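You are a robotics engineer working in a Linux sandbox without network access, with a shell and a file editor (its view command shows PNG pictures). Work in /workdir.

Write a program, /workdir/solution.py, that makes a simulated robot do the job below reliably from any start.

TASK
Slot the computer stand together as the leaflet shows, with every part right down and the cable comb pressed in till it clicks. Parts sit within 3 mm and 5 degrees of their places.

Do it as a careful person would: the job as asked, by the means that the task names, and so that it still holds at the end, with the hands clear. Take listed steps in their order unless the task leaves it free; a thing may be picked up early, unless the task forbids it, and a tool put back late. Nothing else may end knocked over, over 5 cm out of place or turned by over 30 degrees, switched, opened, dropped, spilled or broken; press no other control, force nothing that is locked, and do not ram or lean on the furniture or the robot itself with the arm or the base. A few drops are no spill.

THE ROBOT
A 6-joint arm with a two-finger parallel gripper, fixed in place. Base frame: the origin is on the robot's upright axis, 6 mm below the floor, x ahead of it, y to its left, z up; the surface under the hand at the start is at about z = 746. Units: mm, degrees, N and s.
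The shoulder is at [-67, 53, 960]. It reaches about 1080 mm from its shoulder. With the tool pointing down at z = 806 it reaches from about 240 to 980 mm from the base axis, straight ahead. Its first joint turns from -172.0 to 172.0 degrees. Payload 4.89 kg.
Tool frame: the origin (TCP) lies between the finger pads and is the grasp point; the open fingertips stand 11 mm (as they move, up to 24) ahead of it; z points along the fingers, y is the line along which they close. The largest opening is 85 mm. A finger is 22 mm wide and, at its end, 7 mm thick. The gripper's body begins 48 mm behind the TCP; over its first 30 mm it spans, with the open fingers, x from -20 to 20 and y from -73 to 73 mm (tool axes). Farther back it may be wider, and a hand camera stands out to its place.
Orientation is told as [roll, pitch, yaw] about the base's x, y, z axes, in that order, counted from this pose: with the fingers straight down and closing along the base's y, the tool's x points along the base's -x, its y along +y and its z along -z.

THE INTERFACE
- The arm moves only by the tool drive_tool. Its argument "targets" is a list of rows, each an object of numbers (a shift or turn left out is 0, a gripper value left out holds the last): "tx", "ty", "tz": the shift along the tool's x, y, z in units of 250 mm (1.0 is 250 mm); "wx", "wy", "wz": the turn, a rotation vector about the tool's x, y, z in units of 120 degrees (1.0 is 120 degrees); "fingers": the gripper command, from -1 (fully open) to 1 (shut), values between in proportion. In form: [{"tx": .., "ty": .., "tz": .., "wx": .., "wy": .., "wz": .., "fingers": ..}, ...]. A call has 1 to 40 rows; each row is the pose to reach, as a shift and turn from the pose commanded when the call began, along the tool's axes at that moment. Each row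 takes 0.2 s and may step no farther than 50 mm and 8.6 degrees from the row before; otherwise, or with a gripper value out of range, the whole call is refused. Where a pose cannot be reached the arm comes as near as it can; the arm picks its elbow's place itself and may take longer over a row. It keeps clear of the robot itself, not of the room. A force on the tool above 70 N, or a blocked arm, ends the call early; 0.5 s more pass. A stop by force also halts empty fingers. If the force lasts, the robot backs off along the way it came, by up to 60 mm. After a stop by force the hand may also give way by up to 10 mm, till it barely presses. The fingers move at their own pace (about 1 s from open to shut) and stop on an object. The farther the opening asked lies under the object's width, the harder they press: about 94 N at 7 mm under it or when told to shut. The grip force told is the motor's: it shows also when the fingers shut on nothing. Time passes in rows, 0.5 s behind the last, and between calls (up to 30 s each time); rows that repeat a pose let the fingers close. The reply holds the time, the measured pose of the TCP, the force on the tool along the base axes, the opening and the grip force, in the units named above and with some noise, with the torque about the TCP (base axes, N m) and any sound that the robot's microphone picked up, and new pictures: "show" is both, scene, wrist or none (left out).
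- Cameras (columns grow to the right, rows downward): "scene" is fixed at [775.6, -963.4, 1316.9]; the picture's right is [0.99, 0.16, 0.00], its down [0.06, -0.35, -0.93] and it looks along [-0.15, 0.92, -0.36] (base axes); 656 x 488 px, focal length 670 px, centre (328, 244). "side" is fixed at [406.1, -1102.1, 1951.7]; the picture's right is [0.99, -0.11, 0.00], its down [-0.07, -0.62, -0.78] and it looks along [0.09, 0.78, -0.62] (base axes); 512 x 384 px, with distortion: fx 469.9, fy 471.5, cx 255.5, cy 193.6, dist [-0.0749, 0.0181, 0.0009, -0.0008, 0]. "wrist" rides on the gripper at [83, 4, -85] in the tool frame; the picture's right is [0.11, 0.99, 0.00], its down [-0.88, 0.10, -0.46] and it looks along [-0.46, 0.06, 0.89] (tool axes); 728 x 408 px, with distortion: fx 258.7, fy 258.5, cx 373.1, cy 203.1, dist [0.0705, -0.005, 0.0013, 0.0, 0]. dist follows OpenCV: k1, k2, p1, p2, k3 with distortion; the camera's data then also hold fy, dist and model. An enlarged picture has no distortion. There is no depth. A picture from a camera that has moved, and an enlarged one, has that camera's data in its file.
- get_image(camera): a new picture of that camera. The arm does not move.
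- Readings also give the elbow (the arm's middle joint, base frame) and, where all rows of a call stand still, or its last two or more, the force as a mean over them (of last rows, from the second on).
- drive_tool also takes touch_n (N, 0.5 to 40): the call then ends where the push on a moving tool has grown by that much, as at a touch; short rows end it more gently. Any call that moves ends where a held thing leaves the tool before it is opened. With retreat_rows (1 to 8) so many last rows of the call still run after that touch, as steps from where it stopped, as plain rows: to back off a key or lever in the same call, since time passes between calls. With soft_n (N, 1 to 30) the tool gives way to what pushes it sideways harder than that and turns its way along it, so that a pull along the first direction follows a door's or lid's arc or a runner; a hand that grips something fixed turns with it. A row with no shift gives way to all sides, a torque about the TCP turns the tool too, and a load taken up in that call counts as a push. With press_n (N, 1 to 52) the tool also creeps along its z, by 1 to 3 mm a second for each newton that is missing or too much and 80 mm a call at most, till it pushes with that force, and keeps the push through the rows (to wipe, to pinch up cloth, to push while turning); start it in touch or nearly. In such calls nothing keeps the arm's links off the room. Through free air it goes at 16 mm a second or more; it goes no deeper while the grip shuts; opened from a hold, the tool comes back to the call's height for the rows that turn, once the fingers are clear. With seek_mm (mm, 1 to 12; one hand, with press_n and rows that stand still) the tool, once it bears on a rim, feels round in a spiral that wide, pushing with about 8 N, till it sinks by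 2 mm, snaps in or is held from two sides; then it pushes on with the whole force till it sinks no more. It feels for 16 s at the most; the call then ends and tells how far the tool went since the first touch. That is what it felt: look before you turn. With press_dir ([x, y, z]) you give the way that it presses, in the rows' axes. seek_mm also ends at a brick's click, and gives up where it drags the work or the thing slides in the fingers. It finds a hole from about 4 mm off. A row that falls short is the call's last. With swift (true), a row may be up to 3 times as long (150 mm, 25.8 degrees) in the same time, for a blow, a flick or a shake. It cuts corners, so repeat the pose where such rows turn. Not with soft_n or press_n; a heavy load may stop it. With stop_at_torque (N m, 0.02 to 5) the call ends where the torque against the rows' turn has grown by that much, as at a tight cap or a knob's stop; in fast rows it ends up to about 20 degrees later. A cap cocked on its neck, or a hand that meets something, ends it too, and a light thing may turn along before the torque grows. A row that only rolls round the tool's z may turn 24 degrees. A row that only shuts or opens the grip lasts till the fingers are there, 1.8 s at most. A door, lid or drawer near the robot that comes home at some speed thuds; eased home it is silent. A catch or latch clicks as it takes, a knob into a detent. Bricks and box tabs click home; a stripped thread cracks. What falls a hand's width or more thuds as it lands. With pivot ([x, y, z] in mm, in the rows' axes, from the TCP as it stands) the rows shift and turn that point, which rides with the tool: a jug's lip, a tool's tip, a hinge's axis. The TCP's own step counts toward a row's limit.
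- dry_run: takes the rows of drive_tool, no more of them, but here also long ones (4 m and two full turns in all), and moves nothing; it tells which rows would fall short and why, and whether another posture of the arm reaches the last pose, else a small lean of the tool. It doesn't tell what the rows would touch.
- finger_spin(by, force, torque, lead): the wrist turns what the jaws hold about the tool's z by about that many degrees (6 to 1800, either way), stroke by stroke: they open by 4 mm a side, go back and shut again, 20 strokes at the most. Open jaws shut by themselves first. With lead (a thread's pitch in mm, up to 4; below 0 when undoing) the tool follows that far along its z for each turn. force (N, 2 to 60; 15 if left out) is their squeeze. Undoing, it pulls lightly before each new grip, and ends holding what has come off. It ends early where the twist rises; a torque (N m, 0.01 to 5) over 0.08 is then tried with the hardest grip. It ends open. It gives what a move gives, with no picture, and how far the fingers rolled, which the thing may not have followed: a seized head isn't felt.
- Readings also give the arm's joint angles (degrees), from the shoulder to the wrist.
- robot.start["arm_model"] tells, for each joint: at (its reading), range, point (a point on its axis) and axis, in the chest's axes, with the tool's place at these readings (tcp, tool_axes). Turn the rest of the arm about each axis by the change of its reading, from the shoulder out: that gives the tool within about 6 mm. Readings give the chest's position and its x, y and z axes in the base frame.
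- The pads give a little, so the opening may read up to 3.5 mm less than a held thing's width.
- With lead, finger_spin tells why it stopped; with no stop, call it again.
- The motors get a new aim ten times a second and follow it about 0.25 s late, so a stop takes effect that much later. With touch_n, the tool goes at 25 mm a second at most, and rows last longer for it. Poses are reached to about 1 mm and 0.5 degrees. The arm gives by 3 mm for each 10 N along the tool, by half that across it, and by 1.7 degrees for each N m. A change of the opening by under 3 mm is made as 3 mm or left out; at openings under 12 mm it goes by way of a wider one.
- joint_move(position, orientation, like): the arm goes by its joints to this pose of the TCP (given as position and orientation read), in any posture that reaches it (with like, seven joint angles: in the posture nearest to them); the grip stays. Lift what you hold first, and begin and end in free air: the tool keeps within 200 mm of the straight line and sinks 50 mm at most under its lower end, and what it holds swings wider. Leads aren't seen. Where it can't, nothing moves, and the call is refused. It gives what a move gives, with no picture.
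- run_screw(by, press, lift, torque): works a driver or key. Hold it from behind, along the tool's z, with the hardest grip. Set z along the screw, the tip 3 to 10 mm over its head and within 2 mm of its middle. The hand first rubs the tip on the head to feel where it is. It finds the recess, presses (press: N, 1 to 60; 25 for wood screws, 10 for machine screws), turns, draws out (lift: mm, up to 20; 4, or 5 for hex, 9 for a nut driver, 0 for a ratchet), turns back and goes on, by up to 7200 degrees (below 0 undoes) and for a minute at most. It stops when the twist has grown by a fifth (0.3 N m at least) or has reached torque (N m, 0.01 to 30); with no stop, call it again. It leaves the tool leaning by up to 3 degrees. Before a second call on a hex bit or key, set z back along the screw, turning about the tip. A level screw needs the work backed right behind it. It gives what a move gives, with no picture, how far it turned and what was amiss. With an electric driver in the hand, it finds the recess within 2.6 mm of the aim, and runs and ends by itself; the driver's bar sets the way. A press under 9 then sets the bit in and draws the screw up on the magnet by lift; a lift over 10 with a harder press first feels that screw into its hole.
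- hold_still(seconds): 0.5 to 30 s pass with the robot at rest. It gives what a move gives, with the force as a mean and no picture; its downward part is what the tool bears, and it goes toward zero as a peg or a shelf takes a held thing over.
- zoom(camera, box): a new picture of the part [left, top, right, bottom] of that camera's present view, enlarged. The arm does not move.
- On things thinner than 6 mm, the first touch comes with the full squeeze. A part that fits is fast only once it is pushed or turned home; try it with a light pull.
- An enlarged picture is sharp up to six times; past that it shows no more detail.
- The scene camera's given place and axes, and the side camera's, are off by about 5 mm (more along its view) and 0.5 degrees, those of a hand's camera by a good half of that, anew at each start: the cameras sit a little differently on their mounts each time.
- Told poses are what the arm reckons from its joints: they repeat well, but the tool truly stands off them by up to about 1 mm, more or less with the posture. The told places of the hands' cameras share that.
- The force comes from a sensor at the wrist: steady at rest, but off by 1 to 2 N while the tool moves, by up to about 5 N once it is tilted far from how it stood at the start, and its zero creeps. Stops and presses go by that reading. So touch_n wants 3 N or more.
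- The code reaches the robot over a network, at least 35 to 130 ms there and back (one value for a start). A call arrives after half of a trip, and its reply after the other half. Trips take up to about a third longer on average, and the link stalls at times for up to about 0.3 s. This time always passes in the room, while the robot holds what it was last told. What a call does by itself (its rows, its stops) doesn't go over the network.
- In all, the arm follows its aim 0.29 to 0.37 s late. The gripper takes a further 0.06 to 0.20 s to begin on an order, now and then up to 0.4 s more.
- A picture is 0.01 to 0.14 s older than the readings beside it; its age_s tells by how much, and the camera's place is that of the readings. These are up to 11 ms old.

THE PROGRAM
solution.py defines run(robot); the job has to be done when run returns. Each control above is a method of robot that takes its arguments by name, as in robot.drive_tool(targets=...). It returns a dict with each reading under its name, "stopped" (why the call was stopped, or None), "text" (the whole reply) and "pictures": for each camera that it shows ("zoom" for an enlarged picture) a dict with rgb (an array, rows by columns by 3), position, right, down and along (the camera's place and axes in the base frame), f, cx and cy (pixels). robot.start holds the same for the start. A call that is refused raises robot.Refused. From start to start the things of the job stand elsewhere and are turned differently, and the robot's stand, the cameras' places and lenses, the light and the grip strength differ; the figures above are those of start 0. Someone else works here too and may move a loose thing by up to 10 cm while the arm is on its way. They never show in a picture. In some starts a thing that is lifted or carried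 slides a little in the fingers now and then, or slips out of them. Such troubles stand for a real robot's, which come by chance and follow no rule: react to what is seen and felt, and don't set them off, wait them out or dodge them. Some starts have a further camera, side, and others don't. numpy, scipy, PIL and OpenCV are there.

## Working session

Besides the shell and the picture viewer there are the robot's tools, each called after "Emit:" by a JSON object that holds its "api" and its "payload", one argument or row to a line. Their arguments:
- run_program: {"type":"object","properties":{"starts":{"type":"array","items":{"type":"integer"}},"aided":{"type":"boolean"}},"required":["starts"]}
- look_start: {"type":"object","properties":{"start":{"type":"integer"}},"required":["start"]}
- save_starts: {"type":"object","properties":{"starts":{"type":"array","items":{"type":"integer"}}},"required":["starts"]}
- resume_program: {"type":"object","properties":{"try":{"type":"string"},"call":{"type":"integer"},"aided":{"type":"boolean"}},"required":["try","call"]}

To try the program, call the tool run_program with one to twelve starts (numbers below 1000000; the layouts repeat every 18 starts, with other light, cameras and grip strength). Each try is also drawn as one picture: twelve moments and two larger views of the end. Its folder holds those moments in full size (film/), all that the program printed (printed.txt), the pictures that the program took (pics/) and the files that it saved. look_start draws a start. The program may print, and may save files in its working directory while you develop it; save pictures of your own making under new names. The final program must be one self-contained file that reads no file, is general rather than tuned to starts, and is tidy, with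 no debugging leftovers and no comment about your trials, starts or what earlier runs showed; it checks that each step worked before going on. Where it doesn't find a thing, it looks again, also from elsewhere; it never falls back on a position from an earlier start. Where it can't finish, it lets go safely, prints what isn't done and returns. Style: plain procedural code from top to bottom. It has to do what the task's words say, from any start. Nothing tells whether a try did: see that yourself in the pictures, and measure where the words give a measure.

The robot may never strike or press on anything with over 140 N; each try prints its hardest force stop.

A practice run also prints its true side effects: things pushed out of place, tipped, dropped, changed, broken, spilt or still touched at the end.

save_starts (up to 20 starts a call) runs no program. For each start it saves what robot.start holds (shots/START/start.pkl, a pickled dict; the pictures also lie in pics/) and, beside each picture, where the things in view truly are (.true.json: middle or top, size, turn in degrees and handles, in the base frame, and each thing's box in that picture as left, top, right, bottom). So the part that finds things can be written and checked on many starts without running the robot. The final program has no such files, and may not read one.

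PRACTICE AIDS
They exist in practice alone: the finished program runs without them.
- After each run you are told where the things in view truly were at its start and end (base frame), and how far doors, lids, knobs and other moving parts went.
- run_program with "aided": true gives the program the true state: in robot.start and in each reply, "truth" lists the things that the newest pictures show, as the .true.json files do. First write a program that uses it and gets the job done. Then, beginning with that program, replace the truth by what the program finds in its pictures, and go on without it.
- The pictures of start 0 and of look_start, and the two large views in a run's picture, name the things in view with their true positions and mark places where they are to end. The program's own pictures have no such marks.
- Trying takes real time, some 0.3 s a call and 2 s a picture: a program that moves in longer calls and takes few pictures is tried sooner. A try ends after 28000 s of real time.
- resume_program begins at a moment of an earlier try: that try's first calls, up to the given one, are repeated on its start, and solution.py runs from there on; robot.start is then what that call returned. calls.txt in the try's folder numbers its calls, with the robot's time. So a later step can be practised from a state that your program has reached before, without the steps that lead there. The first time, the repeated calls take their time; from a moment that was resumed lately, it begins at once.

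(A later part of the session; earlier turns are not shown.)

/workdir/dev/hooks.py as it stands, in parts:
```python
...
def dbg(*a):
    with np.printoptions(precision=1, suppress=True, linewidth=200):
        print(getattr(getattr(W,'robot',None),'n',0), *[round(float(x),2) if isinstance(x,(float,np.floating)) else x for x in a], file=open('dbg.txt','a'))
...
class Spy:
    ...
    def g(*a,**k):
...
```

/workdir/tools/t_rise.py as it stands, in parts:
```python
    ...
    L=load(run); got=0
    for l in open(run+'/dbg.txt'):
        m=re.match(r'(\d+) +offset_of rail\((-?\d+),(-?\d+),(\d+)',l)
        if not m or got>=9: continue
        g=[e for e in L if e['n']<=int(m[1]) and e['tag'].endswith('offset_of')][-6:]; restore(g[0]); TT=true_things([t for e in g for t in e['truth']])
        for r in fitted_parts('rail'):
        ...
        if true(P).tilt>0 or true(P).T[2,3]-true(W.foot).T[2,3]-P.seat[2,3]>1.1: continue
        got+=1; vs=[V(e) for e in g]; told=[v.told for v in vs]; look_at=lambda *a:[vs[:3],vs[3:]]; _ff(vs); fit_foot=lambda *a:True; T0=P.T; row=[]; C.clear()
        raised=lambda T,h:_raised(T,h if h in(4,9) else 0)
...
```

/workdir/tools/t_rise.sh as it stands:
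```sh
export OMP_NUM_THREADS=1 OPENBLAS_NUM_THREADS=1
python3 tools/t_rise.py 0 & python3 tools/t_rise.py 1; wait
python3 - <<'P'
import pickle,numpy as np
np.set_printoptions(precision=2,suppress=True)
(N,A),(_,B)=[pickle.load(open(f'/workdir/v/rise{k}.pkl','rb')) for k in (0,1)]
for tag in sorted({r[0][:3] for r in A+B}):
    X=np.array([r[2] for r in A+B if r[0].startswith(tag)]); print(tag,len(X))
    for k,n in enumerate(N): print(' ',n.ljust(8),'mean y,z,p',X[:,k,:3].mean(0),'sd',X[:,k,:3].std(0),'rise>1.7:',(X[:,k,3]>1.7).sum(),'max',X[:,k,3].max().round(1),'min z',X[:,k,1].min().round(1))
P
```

```bash
cd /workdir && python3 - <<'E'
s=open('tools/t_rise.py').read()
s=s.replace("""    for l in open(run+'/dbg.txt'):
""","""    prev=last=0
    for l in open(run+'/dbg.txt'):
        if ' offset_of ' in l: prev,last=last,int(l.split()[0])
""").replace("g=[e for e in L if e['n']<=int(m[1]) and","g=[e for e in L if prev<e['n']<=int(m[1]) and")
s=s.replace("look_at=lambda *a:[vs[:3],vs[3:]];","k=sum(np.allclose(e['tool'],g[0]['tool']) for e in g); look_at=lambda *a:[x for x in (vs[:k],vs[k:]) if x]; len(g)<6 and print(run,m[1],len(g),k);")
open('tools/t_rise.py','w').write(s)
E
time sh tools/t_rise.sh
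```

```text
/workdir/runs/053_start120 196 5 3
/workdir/runs/053_start120 224 5 3
/workdir/runs/053_start120 261 5 3
/workdir/runs/053_start120 306 5 3
/workdir/runs/053_start120 320 5 3
/workdir/runs/053_start120 326 4 2
/workdir/runs/053_start120 332 4 2
/workdir/runs/053_start120 468 5 3
/workdir/runs/053_start120 499 5 3
/workdir/runs/053_start129 198 5 3
/workdir/runs/053_start129 247 5 3
/workdir/runs/053_start129 294 5 3
/workdir/runs/053_start129 309 5 3
/workdir/runs/053_start129 316 5 2
/workdir/runs/053_start129 323 5 3
/workdir/runs/053_start129 463 5 3
/workdir/runs/053_start129 478 5 2
/workdir/runs/053_start129 485 5 3
/workdir/runs/053_start131 199 5 3
/workdir/runs/053_start131 246 5 3
/workdir/runs/053_start131 291 5 3
/workdir/runs/053_start131 306 5 3
/workdir/runs/053_start131 313 5 2
/workdir/runs/053_start131 320 5 3
/workdir/runs/053_start131 460 5 3
/workdir/runs/053_start128 375 5 3
/workdir/runs/053_start128 405 5 3
/workdir/runs/053_start128 450 5 3
/workdir/runs/053_start128 500 5 3
/workdir/runs/053_start128 542 5 3
/workdir/runs/053_start128 572 5 3
/workdir/runs/053_start128 606 5 3
/workdir/runs/053_start128 636 5 3
/workdir/runs/053_start128 669 5 3
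/workdir/runs/053_start130 235 5 3
/workdir/runs/053_start130 286 5 3
/workdir/runs/053_start130 336 5 3
/workdir/runs/053_start130 351 5 3
/workdir/runs/053_start130 358 5 2
/workdir/runs/053_start130 604 5 3
/workdir/runs/053_start130 632 5 3
/workdir/runs/053_start130 667 5 3
/workdir/runs/053_start132 200 5 3
/workdir/runs/053_start132 248 5 3
/workdir/runs/053_start132 296 5 3
/workdir/runs/053_start132 330 5 3
/workdir/runs/053_start132 337 5 2
/workdir/runs/053_start132 344 5 3
/workdir/runs/053_start132 351 5 3
/workdir/runs/053_start132 494 5 3
/workdir/runs/053_start132 509 5 2
/workdir/runs/053_start134 236 5 3
/workdir/runs/053_start134 282 5 3
/workdir/runs/053_start134 528 5 3
051 88
  foot     mean y,z,p [ 0.04  0.14 -0.09] sd [0.25 0.97 0.24] rise>1.7: 14 max 2.4 min z -3.5
  none     mean y,z,p [-0.02  0.13 -0.04] sd [0.23 0.4  0.15] rise>1.7: 0 max 1.7 min z -1.0
  comp     mean y,z,p [-0.03 -0.16  0.  ] sd [0.31 0.59 0.35] rise>1.7: 3 max 2.2 min z -2.7
  cheeks   mean y,z,p [-0.01  0.2  -0.02] sd [0.23 0.84 0.26] rise>1.7: 9 max 4.2 min z -2.4
  cheeks2  mean y,z,p [-0.01  0.21 -0.05] sd [0.22 0.82 0.24] rise>1.7: 6 max 4.2 min z -2.4
  all      mean y,z,p [ 0.04 -0.14 -0.04] sd [0.26 0.86 0.23] rise>1.7: 0 max 1.6 min z -3.7
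  all2     mean y,z,p [ 0.01 -0.06 -0.03] sd [0.24 0.68 0.26] rise>1.7: 1 max 2.2 min z -2.2
053 93
  foot     mean y,z,p [ 0.1   0.24 -0.1 ] sd [0.36 0.82 0.28] rise>1.7: 10 max 5.5 min z -2.0
  none     mean y,z,p [ 0.05  0.13 -0.  ] sd [0.24 0.27 0.13] rise>1.7: 0 max 1.2 min z -0.5
  comp     mean y,z,p [ 0.05  0.11 -0.04] sd [0.28 0.44 0.22] rise>1.7: 2 max 2.3 min z -2.4
  cheeks   mean y,z,p [ 0.02  0.24 -0.02] sd [0.29 0.5  0.25] rise>1.7: 6 max 2.5 min z -1.0
  cheeks2  mean y,z,p [ 0.01  0.21 -0.04] sd [0.29 0.52 0.26] rise>1.7: 6 max 2.5 min z -1.0
  all      mean y,z,p [ 0.12  0.13 -0.08] sd [0.33 0.74 0.26] rise>1.7: 9 max 3.4 min z -2.0
  all2     mean y,z,p [ 0.08  0.01 -0.02] sd [0.27 0.4  0.16] rise>1.7: 0 max 1.0 min z -2.0
real	5m47.519s
user	11m27.311s
sys	0m1.314s
```

```bash
cd /workdir; python3 - <<'E'
import glob,re
import numpy as np
H=[]
for d in sorted(sum([glob.glob(f'/workdir/runs/{r}_*') for r in ('037','038','047','051','053')],[])):
    kind=None; cur=None; fresh=False
    for l in open(d+'/dbg.txt'):
        w=l.split()
        if len(w)<3: continue
        if w[1]=='still_there': fresh=True
        if w[1]=='measure_grip': kind=w[2][:4]
        if w[1]=='feel_down' and kind=='rail' and fresh:
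            fresh=False; h=float(w[3]); H.append(h); cur=f'{d[-12:]} @{w[0]} f{h}' if h>3 else None
        if cur and w[1]=='push': cur+=' p'+l.split('height ')[1].split()[0]
        if cur and w[1]=='offset_of': print(cur,l.split('->')[1].strip()); cur=None
print(len(H),np.histogram(H,[-9,1,3,7,10,14,18,30])[0])
E
```

```text
s/037_start6 @214 f6.2 p0.2 [ 0.5  0.4  0.3 -0.   0.   0.1]
s/037_start6 @294 f4.7 p-0.2 [ 1.  -0.2  0.5  0.  -0.3  0.5]
038_start101 @243 f4.7 p0.4 [-2.1 -0.2  1.1  0.   0.   0. ]
038_start101 @739 f5.7 p0.5 [ 1.9 -0.3  0.3 -0.  -0.   0.1]
038_start102 @176 f4.9 p0.3 [ 0.3 -0.1  0.2  0.   0.  -0.1]
038_start102 @217 f10.0 p0.3 [ 2.2  0.4  0.2 -0.   0.  -0. ]
038_start102 @302 f8.0 p-1.0 [ 1.5 -0.1  7.8 -0.  -0.1  0.1]
038_start104 @321 f3.8 p1.3 [-0.2 -0.2 -0.   0.   0.1  0. ]
038_start104 @481 f3.2 p2.8 p2.3 [ 0.3  0.1  0.6 -0.   0.5  0.1]
038_start106 @255 f3.6 p-1.4 [-1.  -0.   0.1 -0.  -0.1 -0. ]
038_start107 @196 f4.7 p0.4 [-1.5  0.1  0.3 -0.  -0.1  0.1]
047_start101 @190 f5.8 p-0.2 [ 1.3 -0.   0.2 -0.   0.2  0.3]
047_start101 @299 f5.9 p0.3 [-4.6 -0.  -0.   0.   0.   0.1]
047_start102 @176 f7.0 p-0.0 [ 0.8 -0.2  0.2 -0.1  0.1 -0.1]
047_start102 @217 f7.8 p0.3 [ 0.3 -0.4  0.8  0.  -0.5  0.1]
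047_start102 @258 f5.8 p-0.1 [ 3.5 -0.1 -0.  -0.  -0.1  0.1]
047_start111 @177 f8.3 p3.6 p3.7 p2.6 [-1.5  0.  -0.  -0.1 -0.5 -0.1]
047_start111 @296 f3.5 p0.1 [-0.7  0.2  0.3  0.  -0.2 -0.1]
047_start114 @225 f6.9 p-0.4 [ 0.6  0.2  1.3 -0.   0.2  0.1]
047_start114 @267 f6.6 p0.3 [2.3 0.1 2.  0.  0.1 0. ]
047_start115 @234 f6.9 p6.9 p6.8 p6.7 p6.9 p6.6 [-1.2  0.2  9.2  0.   0.4 -0. ]
047_start115 @327 f7.1 p7.1 p6.9 p6.9 p6.9 p7.0 [-2.  -0.   9.9 -0.  -0.1  0.1]
047_start117 @181 f9.0 p0.5 [-1.3 -0.6  3.  -0.  -1.7 -0.2]
047_start117 @258 f10.4 p0.8 [ 0.9  0.3  1.6  0.   0.4 -0. ]
047_start117 @327 f10.0 p-0.0 [-0.   0.4  1.6  0.  -0.1  0. ]
051_start101 @184 f5.8 p0.1 [-0.9  0.2  0.2  0.  -0.3  0.1]
051_start101 @263 f5.3 p0.3 [-4.8  0.2  1.2 -0.   0.2  0.2]
051_start119 @181 f10.0 p-0.0 [ 0.3  0.1  0.4 -0.2  0.1  0.3]
051_start119 @346 f7.3 p1.0 [-0.4  0.4 -0.  -0.1 -0.5  0.2]
051_start124 @198 f4.5 p-1.5 [ 0.6 -0.1  0.  -0.   0.1 -0. ]
051_start125 @235 f6.1 p2.8 p2.3 [0.9 0.3 0.  0.  0.1 0. ]
051_start126 @186 f6.8 p3.7 p3.7 p3.5 p3.8 p3.7 [ 8.3  0.1  8.   0.  -0.4  0. ]
051_start128 @384 f5.0 p-0.5 [ 2.   0.1 -0.   0.   0.1 -0. ]
053_start127 @182 f15.7 p2.6 [3.6 0.  4.4 0.  1.8 0.1]
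053_start128 @189 f4.6 p1.8 [-0.5  0.8  4.1 -0.  -2.3  0.6]
053_start128 @432 f6.6 p1.0 [-1.7  0.2  0.9  0.   0.  -0.1]
053_start128 @526 f3.6 p0.3 [ 0.9  0.3  0.2  0.1 -0.1  0.1]
053_start129 @232 f4.9 p0.3 [0.4 0.  0.2 0.  0.  0.1]
053_start132 @185 f5.5 p0.8 [-0.5  0.3  0.5  0.  -0.2  0. ]
149 [99 10 27  8  4  1  0]
```

```bash
cd /workdir && wc -l src/*.py && cat src/70_main.py
```

```text
  277 src/10_geom.py
  204 src/20_see.py
  227 src/30_find.py
  191 src/40_move.py
  298 src/50_look.py
  313 src/60_hold.py
  408 src/70_main.py
 1918 total
# ---------------------------------------------------------------- putting together

# How far each part goes in from where it first meets its seat.
ENTRY = {'comb': 6.0, 'cheek': 11.0, 'rail': 24.0, 'stop': 10.0, 'pad': 10.0}
# The height over the foot at which the frame's lean is measured.
SWAY_HEIGHT = 80.0


def rail_seat(y):
    return 0, y, NOTCH_FLOOR + 16 + SLOPE * y


# The leaflet's steps: the part, its kind, what it goes on, and its place on that, to the left or right.
STEPS = [
    ('cable comb', 'comb', 'foot', (0, SOCKET_Y, -SOCKET_DEPTH)),
    ('first cheek', 'cheek', 'foot', (CHEEK_X, 0, 0)),
    ('second cheek', 'cheek', 'foot', (CHEEK_X, 0, 0)),
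    ('middle rail', 'rail', 'foot', rail_seat(0)),
    ('front rail', 'rail', 'foot', rail_seat(-NOTCH_X)),
    ('rear rail', 'rail', 'foot', rail_seat(NOTCH_X)),
    ('first stop', 'stop', 'front rail', (PEG_X, 0, 0)),
    ('second stop', 'stop', 'front rail', (PEG_X, 0, 0)),
    ('first pad', 'pad', 'rear rail', (PEG_X, 0, 0)),
    ('second pad', 'pad', 'rear rail', (PEG_X, 0, 0)),
]


def free_seats(kind, base, place):
    """The poses on the base that are still open to a part. A cheek has its low end to the front."""
    x, y, z = np.multiply(place, W.scale)
    seats = [pose(side, y, z, yaw=turn) for side in {x, -x} for turn in ((90,) if kind == 'cheek' else (0, 180))]
    taken = [thing.seat for thing in W.things if thing.base is base]
    return [seat for seat in seats if all(norm((seat - other)[:3, 3]) > 1 for other in taken)]


def clicked():
    return bool(W.sounds) and W.sounds[-1] != 'pop'


def refit(thing, views, freedom, starts):
    """Fit a part that is in place again, from where it is and from these poses beside that, if it shows."""
    guesses = [copy_at(thing, thing.T @ start) for start in (pose(), *starts)]
    for guess in guesses:
        fit(guess, views, freedom, 3, blockers=others(thing))
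    best = max(guesses, key=lambda guess: guess.match + 0.3 * guess.holes + 0.025 * (guess is guesses[0]))
    thing.T, thing.evidence = best.T if best.match > 0.55 else thing.T, best.evidence


def look_from(T, things, count):
    """Pictures of things on the stand from this pose of the tool, which follows the foot if that has moved."""
    station = inv(W.foot.T) @ T
    for last in (False, True):
        travel(W.foot.T @ station, None if W.held else 85)
        eye, blockers = (W.tool @ W.mount)[:3, 3], W.things + [hand_at(W.tool, W.opening)]
        points = [to_room(thing, thing.shape.points[edges_in_sight(thing, eye, [b for b in blockers if b is not thing])])
                  for thing in things]
        views = [wide_view()] + zoomed_views(np.concatenate(points), 2.2, count)
        if fit_foot(views) or last:
            return views
        find_foot_again()


def measure_cheek(cheek, views):
    refit(cheek, views, (0.1, 0.05, 0, 1, 0, 0.05), [pose(roll=2.5), pose(roll=-2.5)])


def measure_seat(part, base, seat):
    """From just above it, find the pose that the held part has to go to."""
    bearers = fitted_parts('cheek') if part.kind == 'rail' else [base]
    views = look_from(raised(base.T @ seat @ inv(W.grip), ENTRY[part.kind] + 25), bearers, 2 + is_large(part))
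    measure_grip(part, base.T @ seat)
    if part.kind != 'rail':
        if base is not W.foot:
            refit(base, views, (2, 1, 0.3, 0, 0, 0.3), [pose(x) for x in (-7, -3.5, 3.5, 7)])
        return base.T @ seat
    # A rail goes where the notches of the two cheeks are, a hair away from their higher walls.
    for cheek in bearers:
        measure_cheek(cheek, views)
    goal = base.T @ seat
    hazy, clear = (apply(inv(goal) @ cheek.T, (seat[1, 3] - 0.2, 0, seat[2, 3] - 16))
                   for cheek in sorted(bearers, key=lambda cheek: cheek.evidence))
    x, y, _ = (hazy + clear) / 2
    # Once a rail ties them, both cheeks lean like the one that shows better.
    if fitted_parts('rail'):
        x = clear[0] - np.copysign(CHEEK_X * W.scale, clear[0])
    return goal @ pose(x, y, yaw=wrap(2 * heading(clear - hazy)) / 2)


def push(T, limit, home):
    """Push down harder and harder, till home(height over T) holds or the force is at its limit; then ease off.

    The aim gives way to any side force, so that the push stays straight.
    """
    start, W.pushes = W.aim, W.pushes + 1
    for _ in range(16):
        force, height = W.force - W.tare, W.tool[2, 3] - T[2, 3]
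        if force[2] > limit - 4 or force[2] > 15 and home(height) or height < -4:
            break
        if move(pose(*0.1 * force[:2], -min(5, (limit - force[2]) / 2.8)) @ W.aim, stride=2.6):
            break
    move(raised(start, W.tool[2, 3] - 1 - start[2, 3]), stride=4)
    return home(height)


def press_home(part, T):
    """Push the held part right down, with the tool going to this pose."""
    if 180 - lean_of(T) > 30:
        return push(T, 15, lambda height: True)
    if part.kind == 'comb':
        return push(T, 60, lambda height: clicked())
    for x, y in ((0, 0), (1, 0.7), (-1, -0.7), (-1.5, 0.7), (1.5, -0.7)):
        beside = pose(*part.T[:2, :2] @ (x, y)) @ T
        move(raised(beside, W.aim[2, 3] - T[2, 3]))
        if push(T, 42, lambda height: height < 0.8) or W.tool[2, 3] - T[2, 3] < 2.6:
            return True
    return False


def feel_down(T, entry):
    """Lower the held part gently to this pose of the tool; gives the height at which it is stopped."""
    tare = W.tare
    travel(raised(T, entry + 4))
    W.tare = tare
    move(raised(T, -1), stride=2.5, touch_n=8)
    return W.tool[2, 3] - T[2, 3]


def sticks():
    """Lift the held part a little. If its seat holds on to it, it is in the mouth: it goes back there."""
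    start = W.aim
    move(raised(start, 6), raised(start, 6), stride=3.1)
    stuck = (W.force - W.tare)[2] < -3.2
    if stuck:
        move(start, stride=3.1)
    return stuck


def insert(part, base, seat):
    """Bring the held part to its seat, feel for the opening and push the part in.

    After a first miss, the seat and the grip are measured again.
    """
    entry, tries = ENTRY[part.kind] * W.scale, []
    for x, y in ((0, 0), (0, 0), (0, 1.2), (0, -1.2), (1.5, 0), (-1.5, 0), (0, 3), (0, -3), (3.5, 0), (-3.5, 0)):
        if len(tries) < 2:
            goal = measure_seat(part, base, seat)
        T = goal @ pose(x, y) @ inv(W.grip)
        tries.append((feel_down(T, entry), T))
        if tries[-1][0] < entry - 3.5 or tries[-1][0] < entry + 1 and sticks():
            break
    else:
        height, T = min(tries[1:], key=lambda attempt: attempt[0])
        if height > entry - 0.8:
            move(raised(W.aim, 20))
            raise Setback('it did not go into its seat')
        feel_down(T, entry)
    press_home(part, T)
    part.base, part.seat = base, seat
    let_go()


def align(views, thing):
    """Shift the views from one place so that they show this thing just where it is known to be."""
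    seen = copy_at(thing, thing.T)
    if fit(seen, views, level_freedom(seen, 1, 0, 0.3), 3, blockers=others(thing)) > 0.45:
        for view in views:
            view.told = thing.T @ inv(seen.T) @ view.told


def offset_of(part):
    """How far a part that has been put in is off its seat: along and about its own axes."""
    sides = look_at(part, 50)
    if not fit_foot(sum(sides, [])):
        find_foot_again()
        sides = look_at(part, 50)
    for views in sides:
        align(views, part.base)
    goal = part.base.T @ part.seat
    starts = [goal, part.T, raised(goal, 4), raised(goal, 9)]
    starts += [goal @ pose(x, 0, 8) for x in (-6, 6, -12, 12) if part.kind == 'rail']
    guesses = [copy_at(part, T) for T in starts]
    for k, guess in enumerate(guesses):
        fit(guess, sum(sides, []), (3, 3, 6, 3 * (part.kind == 'cheek'), 3 * is_large(part), 3), 4, blockers=others(part))
        guess.score = guess.match + 0.15 * guess.ends * (part.kind == 'rail') - 0.01 * min(k, 4)
    best = max(guesses, key=lambda guess: guess.score)
    part.T = best.T
    if best.match < 0.55:
        lose(part)
        raise Setback('it did not stay in its seat')
    # Nothing can sit lower than its seat.
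    part.T = raised(part.T, max(0, goal[2, 3] - part.T[2, 3]))
    return step_between(goal, part.T)


def rise_of(part, off):
    """How far the higher end of a part with this offset stands over its seat."""
    return off[2] + abs(np.radians(off[4])) * (CHEEK_X if part.kind == 'rail' else 60)


def askew(part, off):
    return part.kind != 'rail' and (norm(off[:2]) > (1.3 if is_large(part) else 2) or abs(off[3]) > 1.1)


def press_and_draw(T):
    """Bear down on a rail and draw it lengthwise, against the hold of its joints, till the tool is at T."""
    W.pushes += 1
    for _ in range(22):
        along, across, load = (W.tare - W.force) @ T[:3, :3]
        # The fingertips give under the pull, and so does a joint that has jammed.
        short = step_between(W.tool, T)[0] + 0.08 * along - 0.04 * np.clip(along, -10, 10)
        pull = along * np.sign(short)
        if load > 46 and (abs(short) < 0.5 or pull > 36) or W.tool[2, 3] < T[2, 3] - 4:
            break
        draw = np.copysign(np.clip(1.5 * abs(short), 0, 1.6), short) * (pull < 0.8 * load + 2)
        if move(W.aim @ pose(draw, -0.1 * across, np.clip((50 - load) / 2.8, -2, 5)), stride=2.6):
            break
    move(pose(*(W.tool - T)[:3, 3]) @ T, stride=4)
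    move(raised(W.aim, 40), stride=15)


def touch(part, x, shift=0.0):
    """Set the shut fingertips on a part, x along it. Gives their pose were it not shifted so far off its seat."""
    goal, top = part.base.T @ part.seat, part.shape.skin[:, 2].max() * W.scale
    poses = [goal @ pose(x + shift, 0, top + fingertip(0), yaw=yaw) @ FINGERS_DOWN for yaw in (0, 180)]
    T = min(poses, key=lambda T: crowding(part, T, [0], part.base) + abs(posture(T).last) / 100)
    if crowding(part, T, [0]) == np.inf:
        raise Setback('there is no room to press on it')
    travel(raised(T, 30), 0)
    move(T, stride=3, touch_n=5)
    return pose(*-shift * goal[:3, 0]) @ T


def press_on(part, off):
    """Press a part down; a rail at each cheek, its higher end first."""
    if part.kind == 'rail':
        for side in (-1, 1):
            press_and_draw(touch(part, np.copysign(90 * W.scale, side * off[4])))
    else:
        push(touch(part, 0), 64 if part.kind == 'comb' else 42, lambda height: part.kind == 'comb' and clicked())
        move(raised(W.aim, 40), stride=15)


def sway_of(cheek):
    """How far a cheek's top leans along the foot, as seen from over that end of the foot."""
    end, turns = to_room(W.foot, (np.copysign(127, cheek.seat[0, 3]), 0, 50)), np.arange(-180, 180, 15)
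    costs = np.abs(turns) / 250 + np.abs(np.sin(np.radians(yaw_of(W.aim) + turns - heading(W.foot.T[:3, 0]))))
    poses = (viewpoint(end, distance, yaw_of(W.aim) + turn, 8)
             for turn in turns[np.argsort(costs)] for distance in (200, 230))
    T = next((T for T in poses if is_free(T)), W.aim)
    cheek.T = W.foot.T @ cheek.seat
    measure_cheek(cheek, look_from(T, [cheek, W.foot], 2))
    return apply(inv(W.foot.T) @ cheek.T, (0, 0, SWAY_HEIGHT))[0] - cheek.seat[0, 3]


def set_upright(rail):
    """The frame sways in its joints under any push. Draw it upright by this rail; tells whether that was needed.

    The rail is held down at the end to which the frame leans, since a jammed joint would lift that end.
    """
    before = W.pushes
    for tolerance in (0.9, 1.0, 1.2, 1.5, 1.8, 1.8):
        if W.pushes_checked == W.pushes:
            break
        sway = np.mean([sway_of(cheek) for cheek in fitted_parts('cheek')])
        for part in sum(map(fitted_parts, ('rail', 'stop', 'pad')), []):
            part.T = part.base.T @ pose(sway * part.seat[2, 3] / SWAY_HEIGHT) @ part.seat
        if abs(sway) < tolerance:
            W.pushes_checked = W.pushes
        else:
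            shift = step_between(W.foot.T @ rail.seat, rail.T)[0]
            press_and_draw(touch(rail, np.copysign(90 * W.scale, shift), shift + np.copysign(0.3, shift)))
    return W.pushes > before


def straighten(part, off):
    """Take hold of a part again, draw it to its place while bearing down on the foot, and push it home.

    One that only rests on its seat is put in anew.
    """
    base, seat = part.base, part.seat
    part.T = base.T @ seat @ from_step(off * [1, 1, 1, 0, part.kind == 'rail', 0])
    grasp = plan(part, [base.T @ seat], 25, base)
    if not grasp:
        raise Setback('there is no way to take hold of it')
    T, W.room = base.T @ seat @ grasp.G, grasp.opening
    travel(raised(part.T @ grasp.G, 45), grasp.opening)
    close_on(part, grasp)
    if rise_of(part, off) > 5.5 and not sticks():
        W.held, W.grip, part.base, part.seat = part, inv(grasp.G), None, None
        return insert(part, base, seat)
    move(raised(W.aim, -5), stride=2.6)
    for _ in range(3):
        if norm((W.force - W.tare)[:2]) < 12:
            move(pose(*(T - W.tool)[:2, 3]) @ W.aim, stride=1)
    press_home(part, T)
    let_go()


def correct(part, off, again):
    """Bring a part that is off its seat there: by pressing on it or, failing that, by taking hold of it."""
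    rise = rise_of(part, off)
    pressed = {'comb': True, 'cheek': False, 'rail': rise < 5.5 or not again}.get(part.kind, rise > 1.7 and not again)
    (press_on if pressed else straighten)(part, off)


def miss_of(part, off):
    """How far a part with this offset is from its seat at its worse end, but for the frame's sway."""
    if part.kind == 'comb' and not clicked():
        return np.inf
    ends = np.array([(1, 0, 0), (-1, 0, 0)]) * {'cheek': 50, 'rail': 70}.get(part.kind, 0)
    sway = np.array([np.clip(off[0], -7, 7) * (part.kind == 'rail'), 0, 0])
    return max(norm(apply(from_step(off), ends) - ends - sway).max(), norm(off[3:]) / 1.5)


def has_fallen_in(part, goal):
    """Whether a loose part is caught in this seat."""
    off = step_between(goal, part.T)
    return (norm(off[:2]) < 6 and norm(off[3:]) < 12
            and -5 < 2 * off[2] - rise_of(part, off) < {'rail': 8}.get(part.kind, ENTRY[part.kind]) - 2)


def put_in(part, base, place):
    """Take a loose part to a free seat, or first to where it can be gripped for that."""
    seats = free_seats(part.kind, base, place)
    for seat in seats:
        if has_fallen_in(part, base.T @ seat):
            part.base, part.seat = base, seat
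            return
    grasp = plan(part, [base.T @ seat for seat in seats], 56 if part.kind == 'cheek' else 31, base)
    if not grasp:
        return turn_up(part)
    pick(part, grasp)
    insert(part, base, seats[grasp.index])


def install(name, kind, base, place, part=None, polish=2):
    """Do one step, or go on with a part that is in already, until the part is seen to sit right.

    A part that is within the tolerance, but not well within it, is corrected up to polish times.
    One that stays at the edge of the tolerance is noted as doubtful.
    """
    trouble, corrections = 'it does not sit right', 0
    for _ in range(14):
        try:
            if part is None or all(thing is not part for thing in fitted_parts(kind)):
                part = fetch(kind, plain=name == 'middle rail')
                put_in(part, base, place)
                if not part.base:
                    continue
            off = offset_of(part)
            if kind == 'rail' and set_upright(part):
                off = offset_of(part)
            miss, neat = miss_of(part, off), rise_of(part, off) < 1.7 and not askew(part, off)
            if miss < 2.7 and (neat or corrections >= polish) or miss < 3.6 and corrections >= 3:
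                W.doubtful = W.doubtful - {name} if miss < 3 else W.doubtful | {name}
                return part
            corrections += 1
            correct(part, off, again=corrections % 2 == 0)
        except Setback as setback:
            trouble = str(setback)
            put_aside() if W.held else let_go()
    raise GiveUp(trouble)


def true_up(placed):
    """Check the rails till none needs a push, as setting one right can lift another; tells whether all is well."""
    for polish in (1, 1, 0, 0, 0):
        before = W.pushes
        for name, kind, base, place in STEPS:
            if kind == 'rail':
                placed[name] = install(name, kind, placed[base], place, placed.pop(name), polish)
        if W.pushes == before:
            return True
    return False


def withdraw():
    """Put down what is held, and take the hand up and away."""
    if W.held:
        put_aside()
    place = W.aim[:2, 3] * min(1, 650 / norm(W.aim[:2, 3]))
    travel(pose(*place, W.table + 320, yaw=yaw_of(W.aim)) @ FINGERS_DOWN)


def run(robot):
    begin(robot)
    placed, name = {}, 'foot'
    try:
        find_foot()
        calibrate()
        take_stock()
        placed['foot'] = W.foot
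        for name, kind, base, place in STEPS:
            placed[name] = install(name, kind, placed[base], place)
            if name == 'rear rail':
                true_up(placed)
        name = 'last check'
        if true_up(placed) and not W.doubtful:
            print('The stand is together.')
        else:
            print('All parts are in, but this may not sit right:', ', '.join(sorted(W.doubtful)) or 'the frame')
    except (Setback, GiveUp, robot.Refused) as trouble:
        print(f'Stopped at the {name}: {trouble}.')
        print('Not done:', ', '.join(step[0] for step in STEPS if step[0] not in placed))
    try:
        withdraw()
    except (Setback, robot.Refused) as trouble:
        print(f'The hand could not withdraw: {trouble}.')
```

```bash
cd /workdir && cat src/50_look.py
```

```text
# ---------------------------------------------------------------- finding the things

def wide_views(poses):
    """A whole picture from each pose, or from a free place higher up and nearer to the robot."""
    views = []
    for T in poses:
        for back in range(0, 200, 20):
            station = pose(*-back * unit(T[:2, 3]), 0.6 * back) @ T
            if is_free(station, 30):
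                travel(station, None if W.held else 85)
                views.append(wide_view())
                break
    return views


def ring(radius, height, bearings, turn=0.0):
    return [pose(yaw=bearing) @ pose(radius, 0, W.table + height, yaw=turn) @ FINGERS_DOWN
            for bearing in bearings]


def poses_around(place, distance):
    place = [*place[:2], W.table]
    return [viewpoint(place, distance, heading(place) + turn, 22) for turn in (-110, 0, 110)]


def look_at(thing, opening=None, distance=None):
    """Enlarged pictures of a thing from two sides from which it is in plain sight, side by side."""
    middle, large = middle_of(thing), is_large(thing)
    points = to_room(thing, thing.shape.skin[::7])
    points = points[points[:, 2] >= middle[2]]
    outward = pose(*middle, yaw=heading(middle))
    options, leans = [], (42, 55) if large and abs(thing.T[2, 0]) > 0.7 else (0, 15, 30, 42)
    sides = ((3, 62), (29, 0), (3, -62)) if large else ((5, 50), (24, 0), (5, -50))
    for turn, (slant, side), lean in product(range(-150, 181, 30), sides, leans):
        T = viewpoint(middle, distance or (230 if large else 200), yaw_of(W.aim) + turn, slant) @ pose(y=side)
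        T = outward @ pose(pitch=-lean) @ inv(outward) @ T
        if in_reach(T):
            eye = (T @ W.mount)[:3, 3]
            cost = abs(turn) / 150 + abs(posture(T).last) / 300 + lean / 30
            ray = unit((eye - middle) @ thing.T[:3, :3] * [0.3 if thing.kind == 'rail' else 1, 1, 1])
            local = apply(inv(T @ W.mount), points)
            cost += 3 * np.any(np.abs(local[:, :2]) > local[:, 2:] * W.field, axis=1).mean()
            options.append((cost + 5 * hidden(points, eye, others(thing), 0).mean(), T, ray))
    views, rays = [], []
    for _, T, ray in sorted(options, key=lambda option: option[0]):
        if len(rays) < 2 and all(ray @ other < 0.94 for other in rays) and is_free(T):
            travel(T, opening)
            views.append(close_views(thing, 2 if large else 1) + ([wide_view()] if thing.base else []))
            rays.append(ray)
    return views


def best_fit(guesses, views, reach, **freedom):
    """Of several guesses at one thing, the one that matches best once it is fitted."""
    for guess in guesses:
        fit(guess, views, level_freedom(guess, **freedom), reach)
    return max(guesses, key=lambda guess: guess.match + 0.3 * guess.score, default=None)


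def foot_among(guesses, views):
    """The guess whose slots and socket show that it is the foot, turned the right way round."""
    feet = []
    for guess, turn in product(guesses, (0, 180)):
        foot, W.scale = thing_at('foot', guess.T @ pose(yaw=turn)), guess.guess[4]
        fit(foot, views, level_freedom(foot), 10, scale_freedom=0.05)
        feet.append((foot.match * foot.holes, foot, W.scale))
    merit, foot, W.scale = max(feet, key=lambda entry: entry[0], default=(0, None, W.scale))
    return foot if merit > 0.2 else None


def find_foot():
    """Find the foot and the leaflet from high above the place that the scene camera looks at."""
    scene = make_view(W.robot.start['pictures']['scene'], 'scene')
    eye, ray = scene.told[:3, 3], scene.told[:3, 2]
    spot, views = eye + ray * (W.table - eye[2]) / ray[2], []
    for radius, height, turns in ((660, 390, (5, -15, -35)), (560, 340, (-55, -25, -5, 20)), (760, 300, (15, -5, -25))):
        views += wide_views(ring(radius, height, heading(spot) + np.array(turns)))
        guesses = []
        for W.table in W.table + np.array([-10, 10, 0]):
            guesses += search('foot', views, spot, 650, 3, any_scale=True)
        foot = foot_among(guesses, views)
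        if foot:
            W.foot, W.things, W.table = foot, [foot], foot.T[2, 3] - FOOT_HEIGHT * W.scale
            guesses = search('leaflet', views + [scene], foot.T[:3, 3], 600, 3)
            W.zone = pose(*foot.T[:3, 3], yaw=heading(foot.T[:3, 3]))
            guesses = [guess for guess in guesses if guess.score > max(0.25, 0.8 * guesses[0].score)]
            W.things += [best_fit(guesses, views, 20, rise=0)] if guesses else []
            return
    raise Setback('the foot was not found')


def calibrate():
    """Fit the foot, the kit's scale and the hand camera's seat together, to pictures from many sides."""
    place, views = W.foot.T[:3, 3], []
    for distance, turn, roll, pitch in ((300, 0, 0, 0), (240, -80, 0, 0), (240, 70, 0, 0),
                                        (240, 0, 20, 12), (240, 0, -20, -12), (170, 0, 0, 0)):
        T = viewpoint(place, distance, heading(place) + turn, 18, roll, pitch)
        T = next((T for T in (pose(*-back * unit(place[:2])) @ T for back in (0, 40, 80)) if is_free(T)), None)
        if T is not None:
            travel(T)
            views += close_views(W.foot, 2)
    for reach in (10, 5, 2):
        fit(W.foot, views, level_freedom(W.foot), reach, (4, 0.5), 0.05)
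    if W.foot.match < 0.45:
        raise Setback('the foot could not be measured')
    W.table = W.foot.T[2, 3] - FOOT_HEIGHT * W.scale


def fit_foot(views, places=()):
    """Fit the foot with all that stands on it, near where it was or one of these poses; tells whether it shows."""
    old, parts = W.foot.T, [thing for thing in W.things if thing.base is W.foot and is_large(thing)]
    SHAPES['stand'] = foot_shape([to_model(W.foot, to_room(part, hull.points))
                                  for part in parts for hull in part.shape.hulls])
    guesses = [thing_at('stand', T @ pose(x, y)) for T, x, y in product([old, *places], (0, 4, -4), (0, 4, -4))]
    for guess in guesses:
        fit(guess, views, level_freedom(guess, 5, 0.1, 3), 3, blockers=others(W.foot, *parts))
        guess.score = guess.match + 0.3 * (guess.holes + guess.ends) - 0.008 * min(8, norm((guess.T - old)[:2, 3]))
    stand = max(guesses, key=lambda guess: guess.score)
    if stand.match < 0.42:
        return False
    W.foot.T = stand.T
    fit(W.foot, views, level_freedom(W.foot, 0.3, 0.1, 0.2), 1.5)
    for thing in W.things:
        if thing.base:
            thing.T = W.foot.T @ inv(old) @ thing.T
    return True


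def find_foot_again():
    """Find the foot after it has been pushed; it is taken to have turned by less than a right angle."""
    for distance in (340, 420):
        old, known = W.foot.T, W.things
        views = wide_views(poses_around(old[:3, 3], distance))
        W.things = [thing for thing in others(W.foot) if not thing.base]
        guesses, W.things = search('foot', views, old[:3, 3], 160, 6), known
        places = [pose(*guess.T[:2, 3], old[2, 3], yaw=heading(guess.T[:2, 0] * (guess.T[:2, 0] @ old[:2, 0])))
                  for guess in guesses]
        if fit_foot(views, places) and fit_foot(sum(look_at(W.foot, distance=290), [])):
            return
    raise Setback('the foot was lost')


def likeliest(kind, views, centre, radius, any_face):
    """Guesses at things of this kind that are not yet known, the best first."""
    guesses = search(kind, views, centre, radius, KIT[kind] + 3, any_face)
    if SHAPES[kind].colour != 'wood':
        return [guess for guess in guesses if guess.score > max(0.12, 0.5 * guesses[0].score)][:4]
    best_fit(guesses, views, 6, rise=5 if any_face else 0.3, tip=5 * any_face)
    guesses = [guess for guess in guesses if guess.score + guess.match / 3 > 0.5]
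    return sorted(guesses, key=lambda guess: -guess.score - guess.match / 3 - guess.ends / 2 * (kind == 'rail'))[:4]


def survey(turn=0.0):
    """Pictures of all the table that is in reach."""
    bearing = heading(W.foot.T[:3, 3])
    return wide_views(ring(510, 270, bearing + np.linspace(-32, 34, 4), turn)
                      + ring(790, 270, bearing + np.linspace(32, -32, 6), turn))


def take_stock():
    views = W.survey = survey()
    W.black = gripper_colour(views)
    for thing in others(W.foot):
        thing.T[2, 3] = W.table
        fit(thing, views, level_freedom(thing, rise=0), 12)
    for kind in KIT:
        for guess in likeliest(kind, views, W.foot.T[:3, 3], 700, False):
            if len(loose_parts(kind)) < KIT[kind] and not overlaps(guess):
                W.things.append(guess)
    # The pictures are kept, with the parts painted out, to tell later what has changed.
    for view in views:
        view.rgb[silhouette(view, [thing for thing in W.things if thing.kind in HOLDS])] = 255, 0, 255
    # Between the large things there is surely table, and between the rails their board.
    outline, board = (ConvexHull(np.concatenate([to_room(thing, thing.shape.points)[:, :2] for thing in things]))
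                      for things in (filter(is_large, W.things), loose_parts('rail') or [W.foot]))
    grid = np.array(list(product(*map(np.arange, outline.min_bound, outline.max_bound, (25, 25)), [W.table])))
    W.spots, W.board = grid[gap_to([outline.equations], grid[:, :2]) < -30], board.equations


def loose_parts(kind):
    return [thing for thing in W.things if thing.kind == kind and not thing.base]


def fitted_parts(kind):
    return [thing for thing in W.things if thing.kind == kind and thing.base]


def lose(part):
    """Strike a part that is no longer where it was thought to be, and remember that place."""
    W.things, W.lost_at = others(part), middle_of(part)
    W.held = None if W.held is part else W.held


def levelled(thing):
    """A copy of the thing, with the axis that is nearest to the vertical set upright."""
    up = thing.T[2, :3]
    axis = np.sign(up) * (np.abs(up) == np.abs(up).max())
    return turned(thing, np.degrees(np.arccos(min(axis @ up, 1))) * unit(np.cross(axis, up)))


def measure(part):
    """Look closely at a loose part, to see exactly how it lies; tells whether it is there."""
    views, large = sum(look_at(part, 50), []), is_large(part)
    known, W.things = W.things, others(part)
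    if large:
        shifts = range(-30, 31, 10) if part.kind == 'rail' else [0]
        guesses = [thing_at(part.kind, part.T @ pose(x=shift)) for shift in shifts]
    else:
        guesses = search(part.kind, views, middle_of(part), 25, 8, True, apart=0)
        guesses = [guess for guess in guesses if guess.score > 0.15]
    for guess in guesses:
        propped = large or middle_of(guess)[2] > W.table + 55
        tip = (3 if large else 10) * (propped and np.abs(guess.T[2, :3]).max() < 0.9999)
        fit(guess, views, level_freedom(guess, rise=10 if propped else 1, tip=tip), 7 if large else 3)
    if guesses:
        best = max(guesses, key=lambda guess: guess.evidence)
        for roll in range(0, 360, 90 if part.kind == 'rail' else 360):
            guesses.append(turned(best, (roll, 0, 0)))
            fit(guesses[-1], views, level_freedom(guesses[-1], tip=10), 6)
            guesses.append(levelled(guesses[-1]))
            fit(guesses[-1], views, level_freedom(guesses[-1]), 4)
    guesses = [guess for guess in guesses if guess.match > 0.6 and guess.ends > 0.4 and not overlaps(guess)]
    W.things = known
    if guesses:
        vars(part).update(vars(max(guesses, key=lambda guess: guess.evidence)))
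        if part.kind == 'rail' and part.holes <= 0.35:
            part.shape = SHAPES['plain rail']
    return bool(guesses)


def second_views(place=None):
    """New pictures from where the first survey took its own: all, or those that show this place."""
    views = []
    for earlier in W.survey:
        _, local, there = project(earlier, np.zeros(3) if place is None else np.r_[place[:2], W.table])
        if place is None or there and norm(local) < 650:
            travel(earlier.hand.T, 85)
            views.append(wide_view())
            views[-1].earlier = earlier
    return views


def searches(place):
    """Ever wider searches for a lost part: pictures, with the middle and the radius of what they cover."""
    if place is not None:
        yield second_views(place), place, 240
        yield wide_views(poses_around(place, 330)), place, 240
    yield second_views(), W.zone[:3, 3], 700
    for turn in (70, -70):
        yield survey(turn), W.zone[:3, 3], 700


def confirm(guess, checked):
    """Add a guess to the known things if a close look bears it out; no place is checked more than twice."""
    if sum(norm(middle_of(guess) - middle) < 15 for middle in checked) >= 2:
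        return False
    checked.append(middle_of(guess))
    if not measure(guess):
        return False
    W.things.append(guess)
    return True


def is_complete(kind):
    return sum(thing.kind == kind for thing in W.things) >= KIT[kind]


def recover(kind):
    """Find the parts of this kind that have gone astray, and those that a falling one may have hit."""
    place, W.lost_at, checked = W.lost_at, None, []
    if place is not None:
        W.things = others(*[part for part in loose_parts(kind)
                            if norm((middle_of(part) - place)[:2]) < 1.3 * part.shape.radius])
    for views, centre, radius in searches(place):
        while any(confirm(guess, checked) for guess in likeliest(kind, views, centre, radius, True)):
            if is_complete(kind):
                return


def fetch(kind, plain):
    """Find and measure a loose part. The nearest to the foot comes first: it may be in the way."""
    for _ in range(4):
        if not is_complete(kind):
            recover(kind)
        if not loose_parts(kind):
            break
        for part in sorted(loose_parts(kind), key=lambda part: (
                plain and part.holes > 0.35, norm(middle_of(part) - W.foot.T[:3, 3]))):
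            if not measure(part):
                lose(part)
                break
            if not (plain and part.holes > 0.35):
                return part
        else:
            W.things = others(*loose_parts(kind))
    raise GiveUp('it was not found')
```

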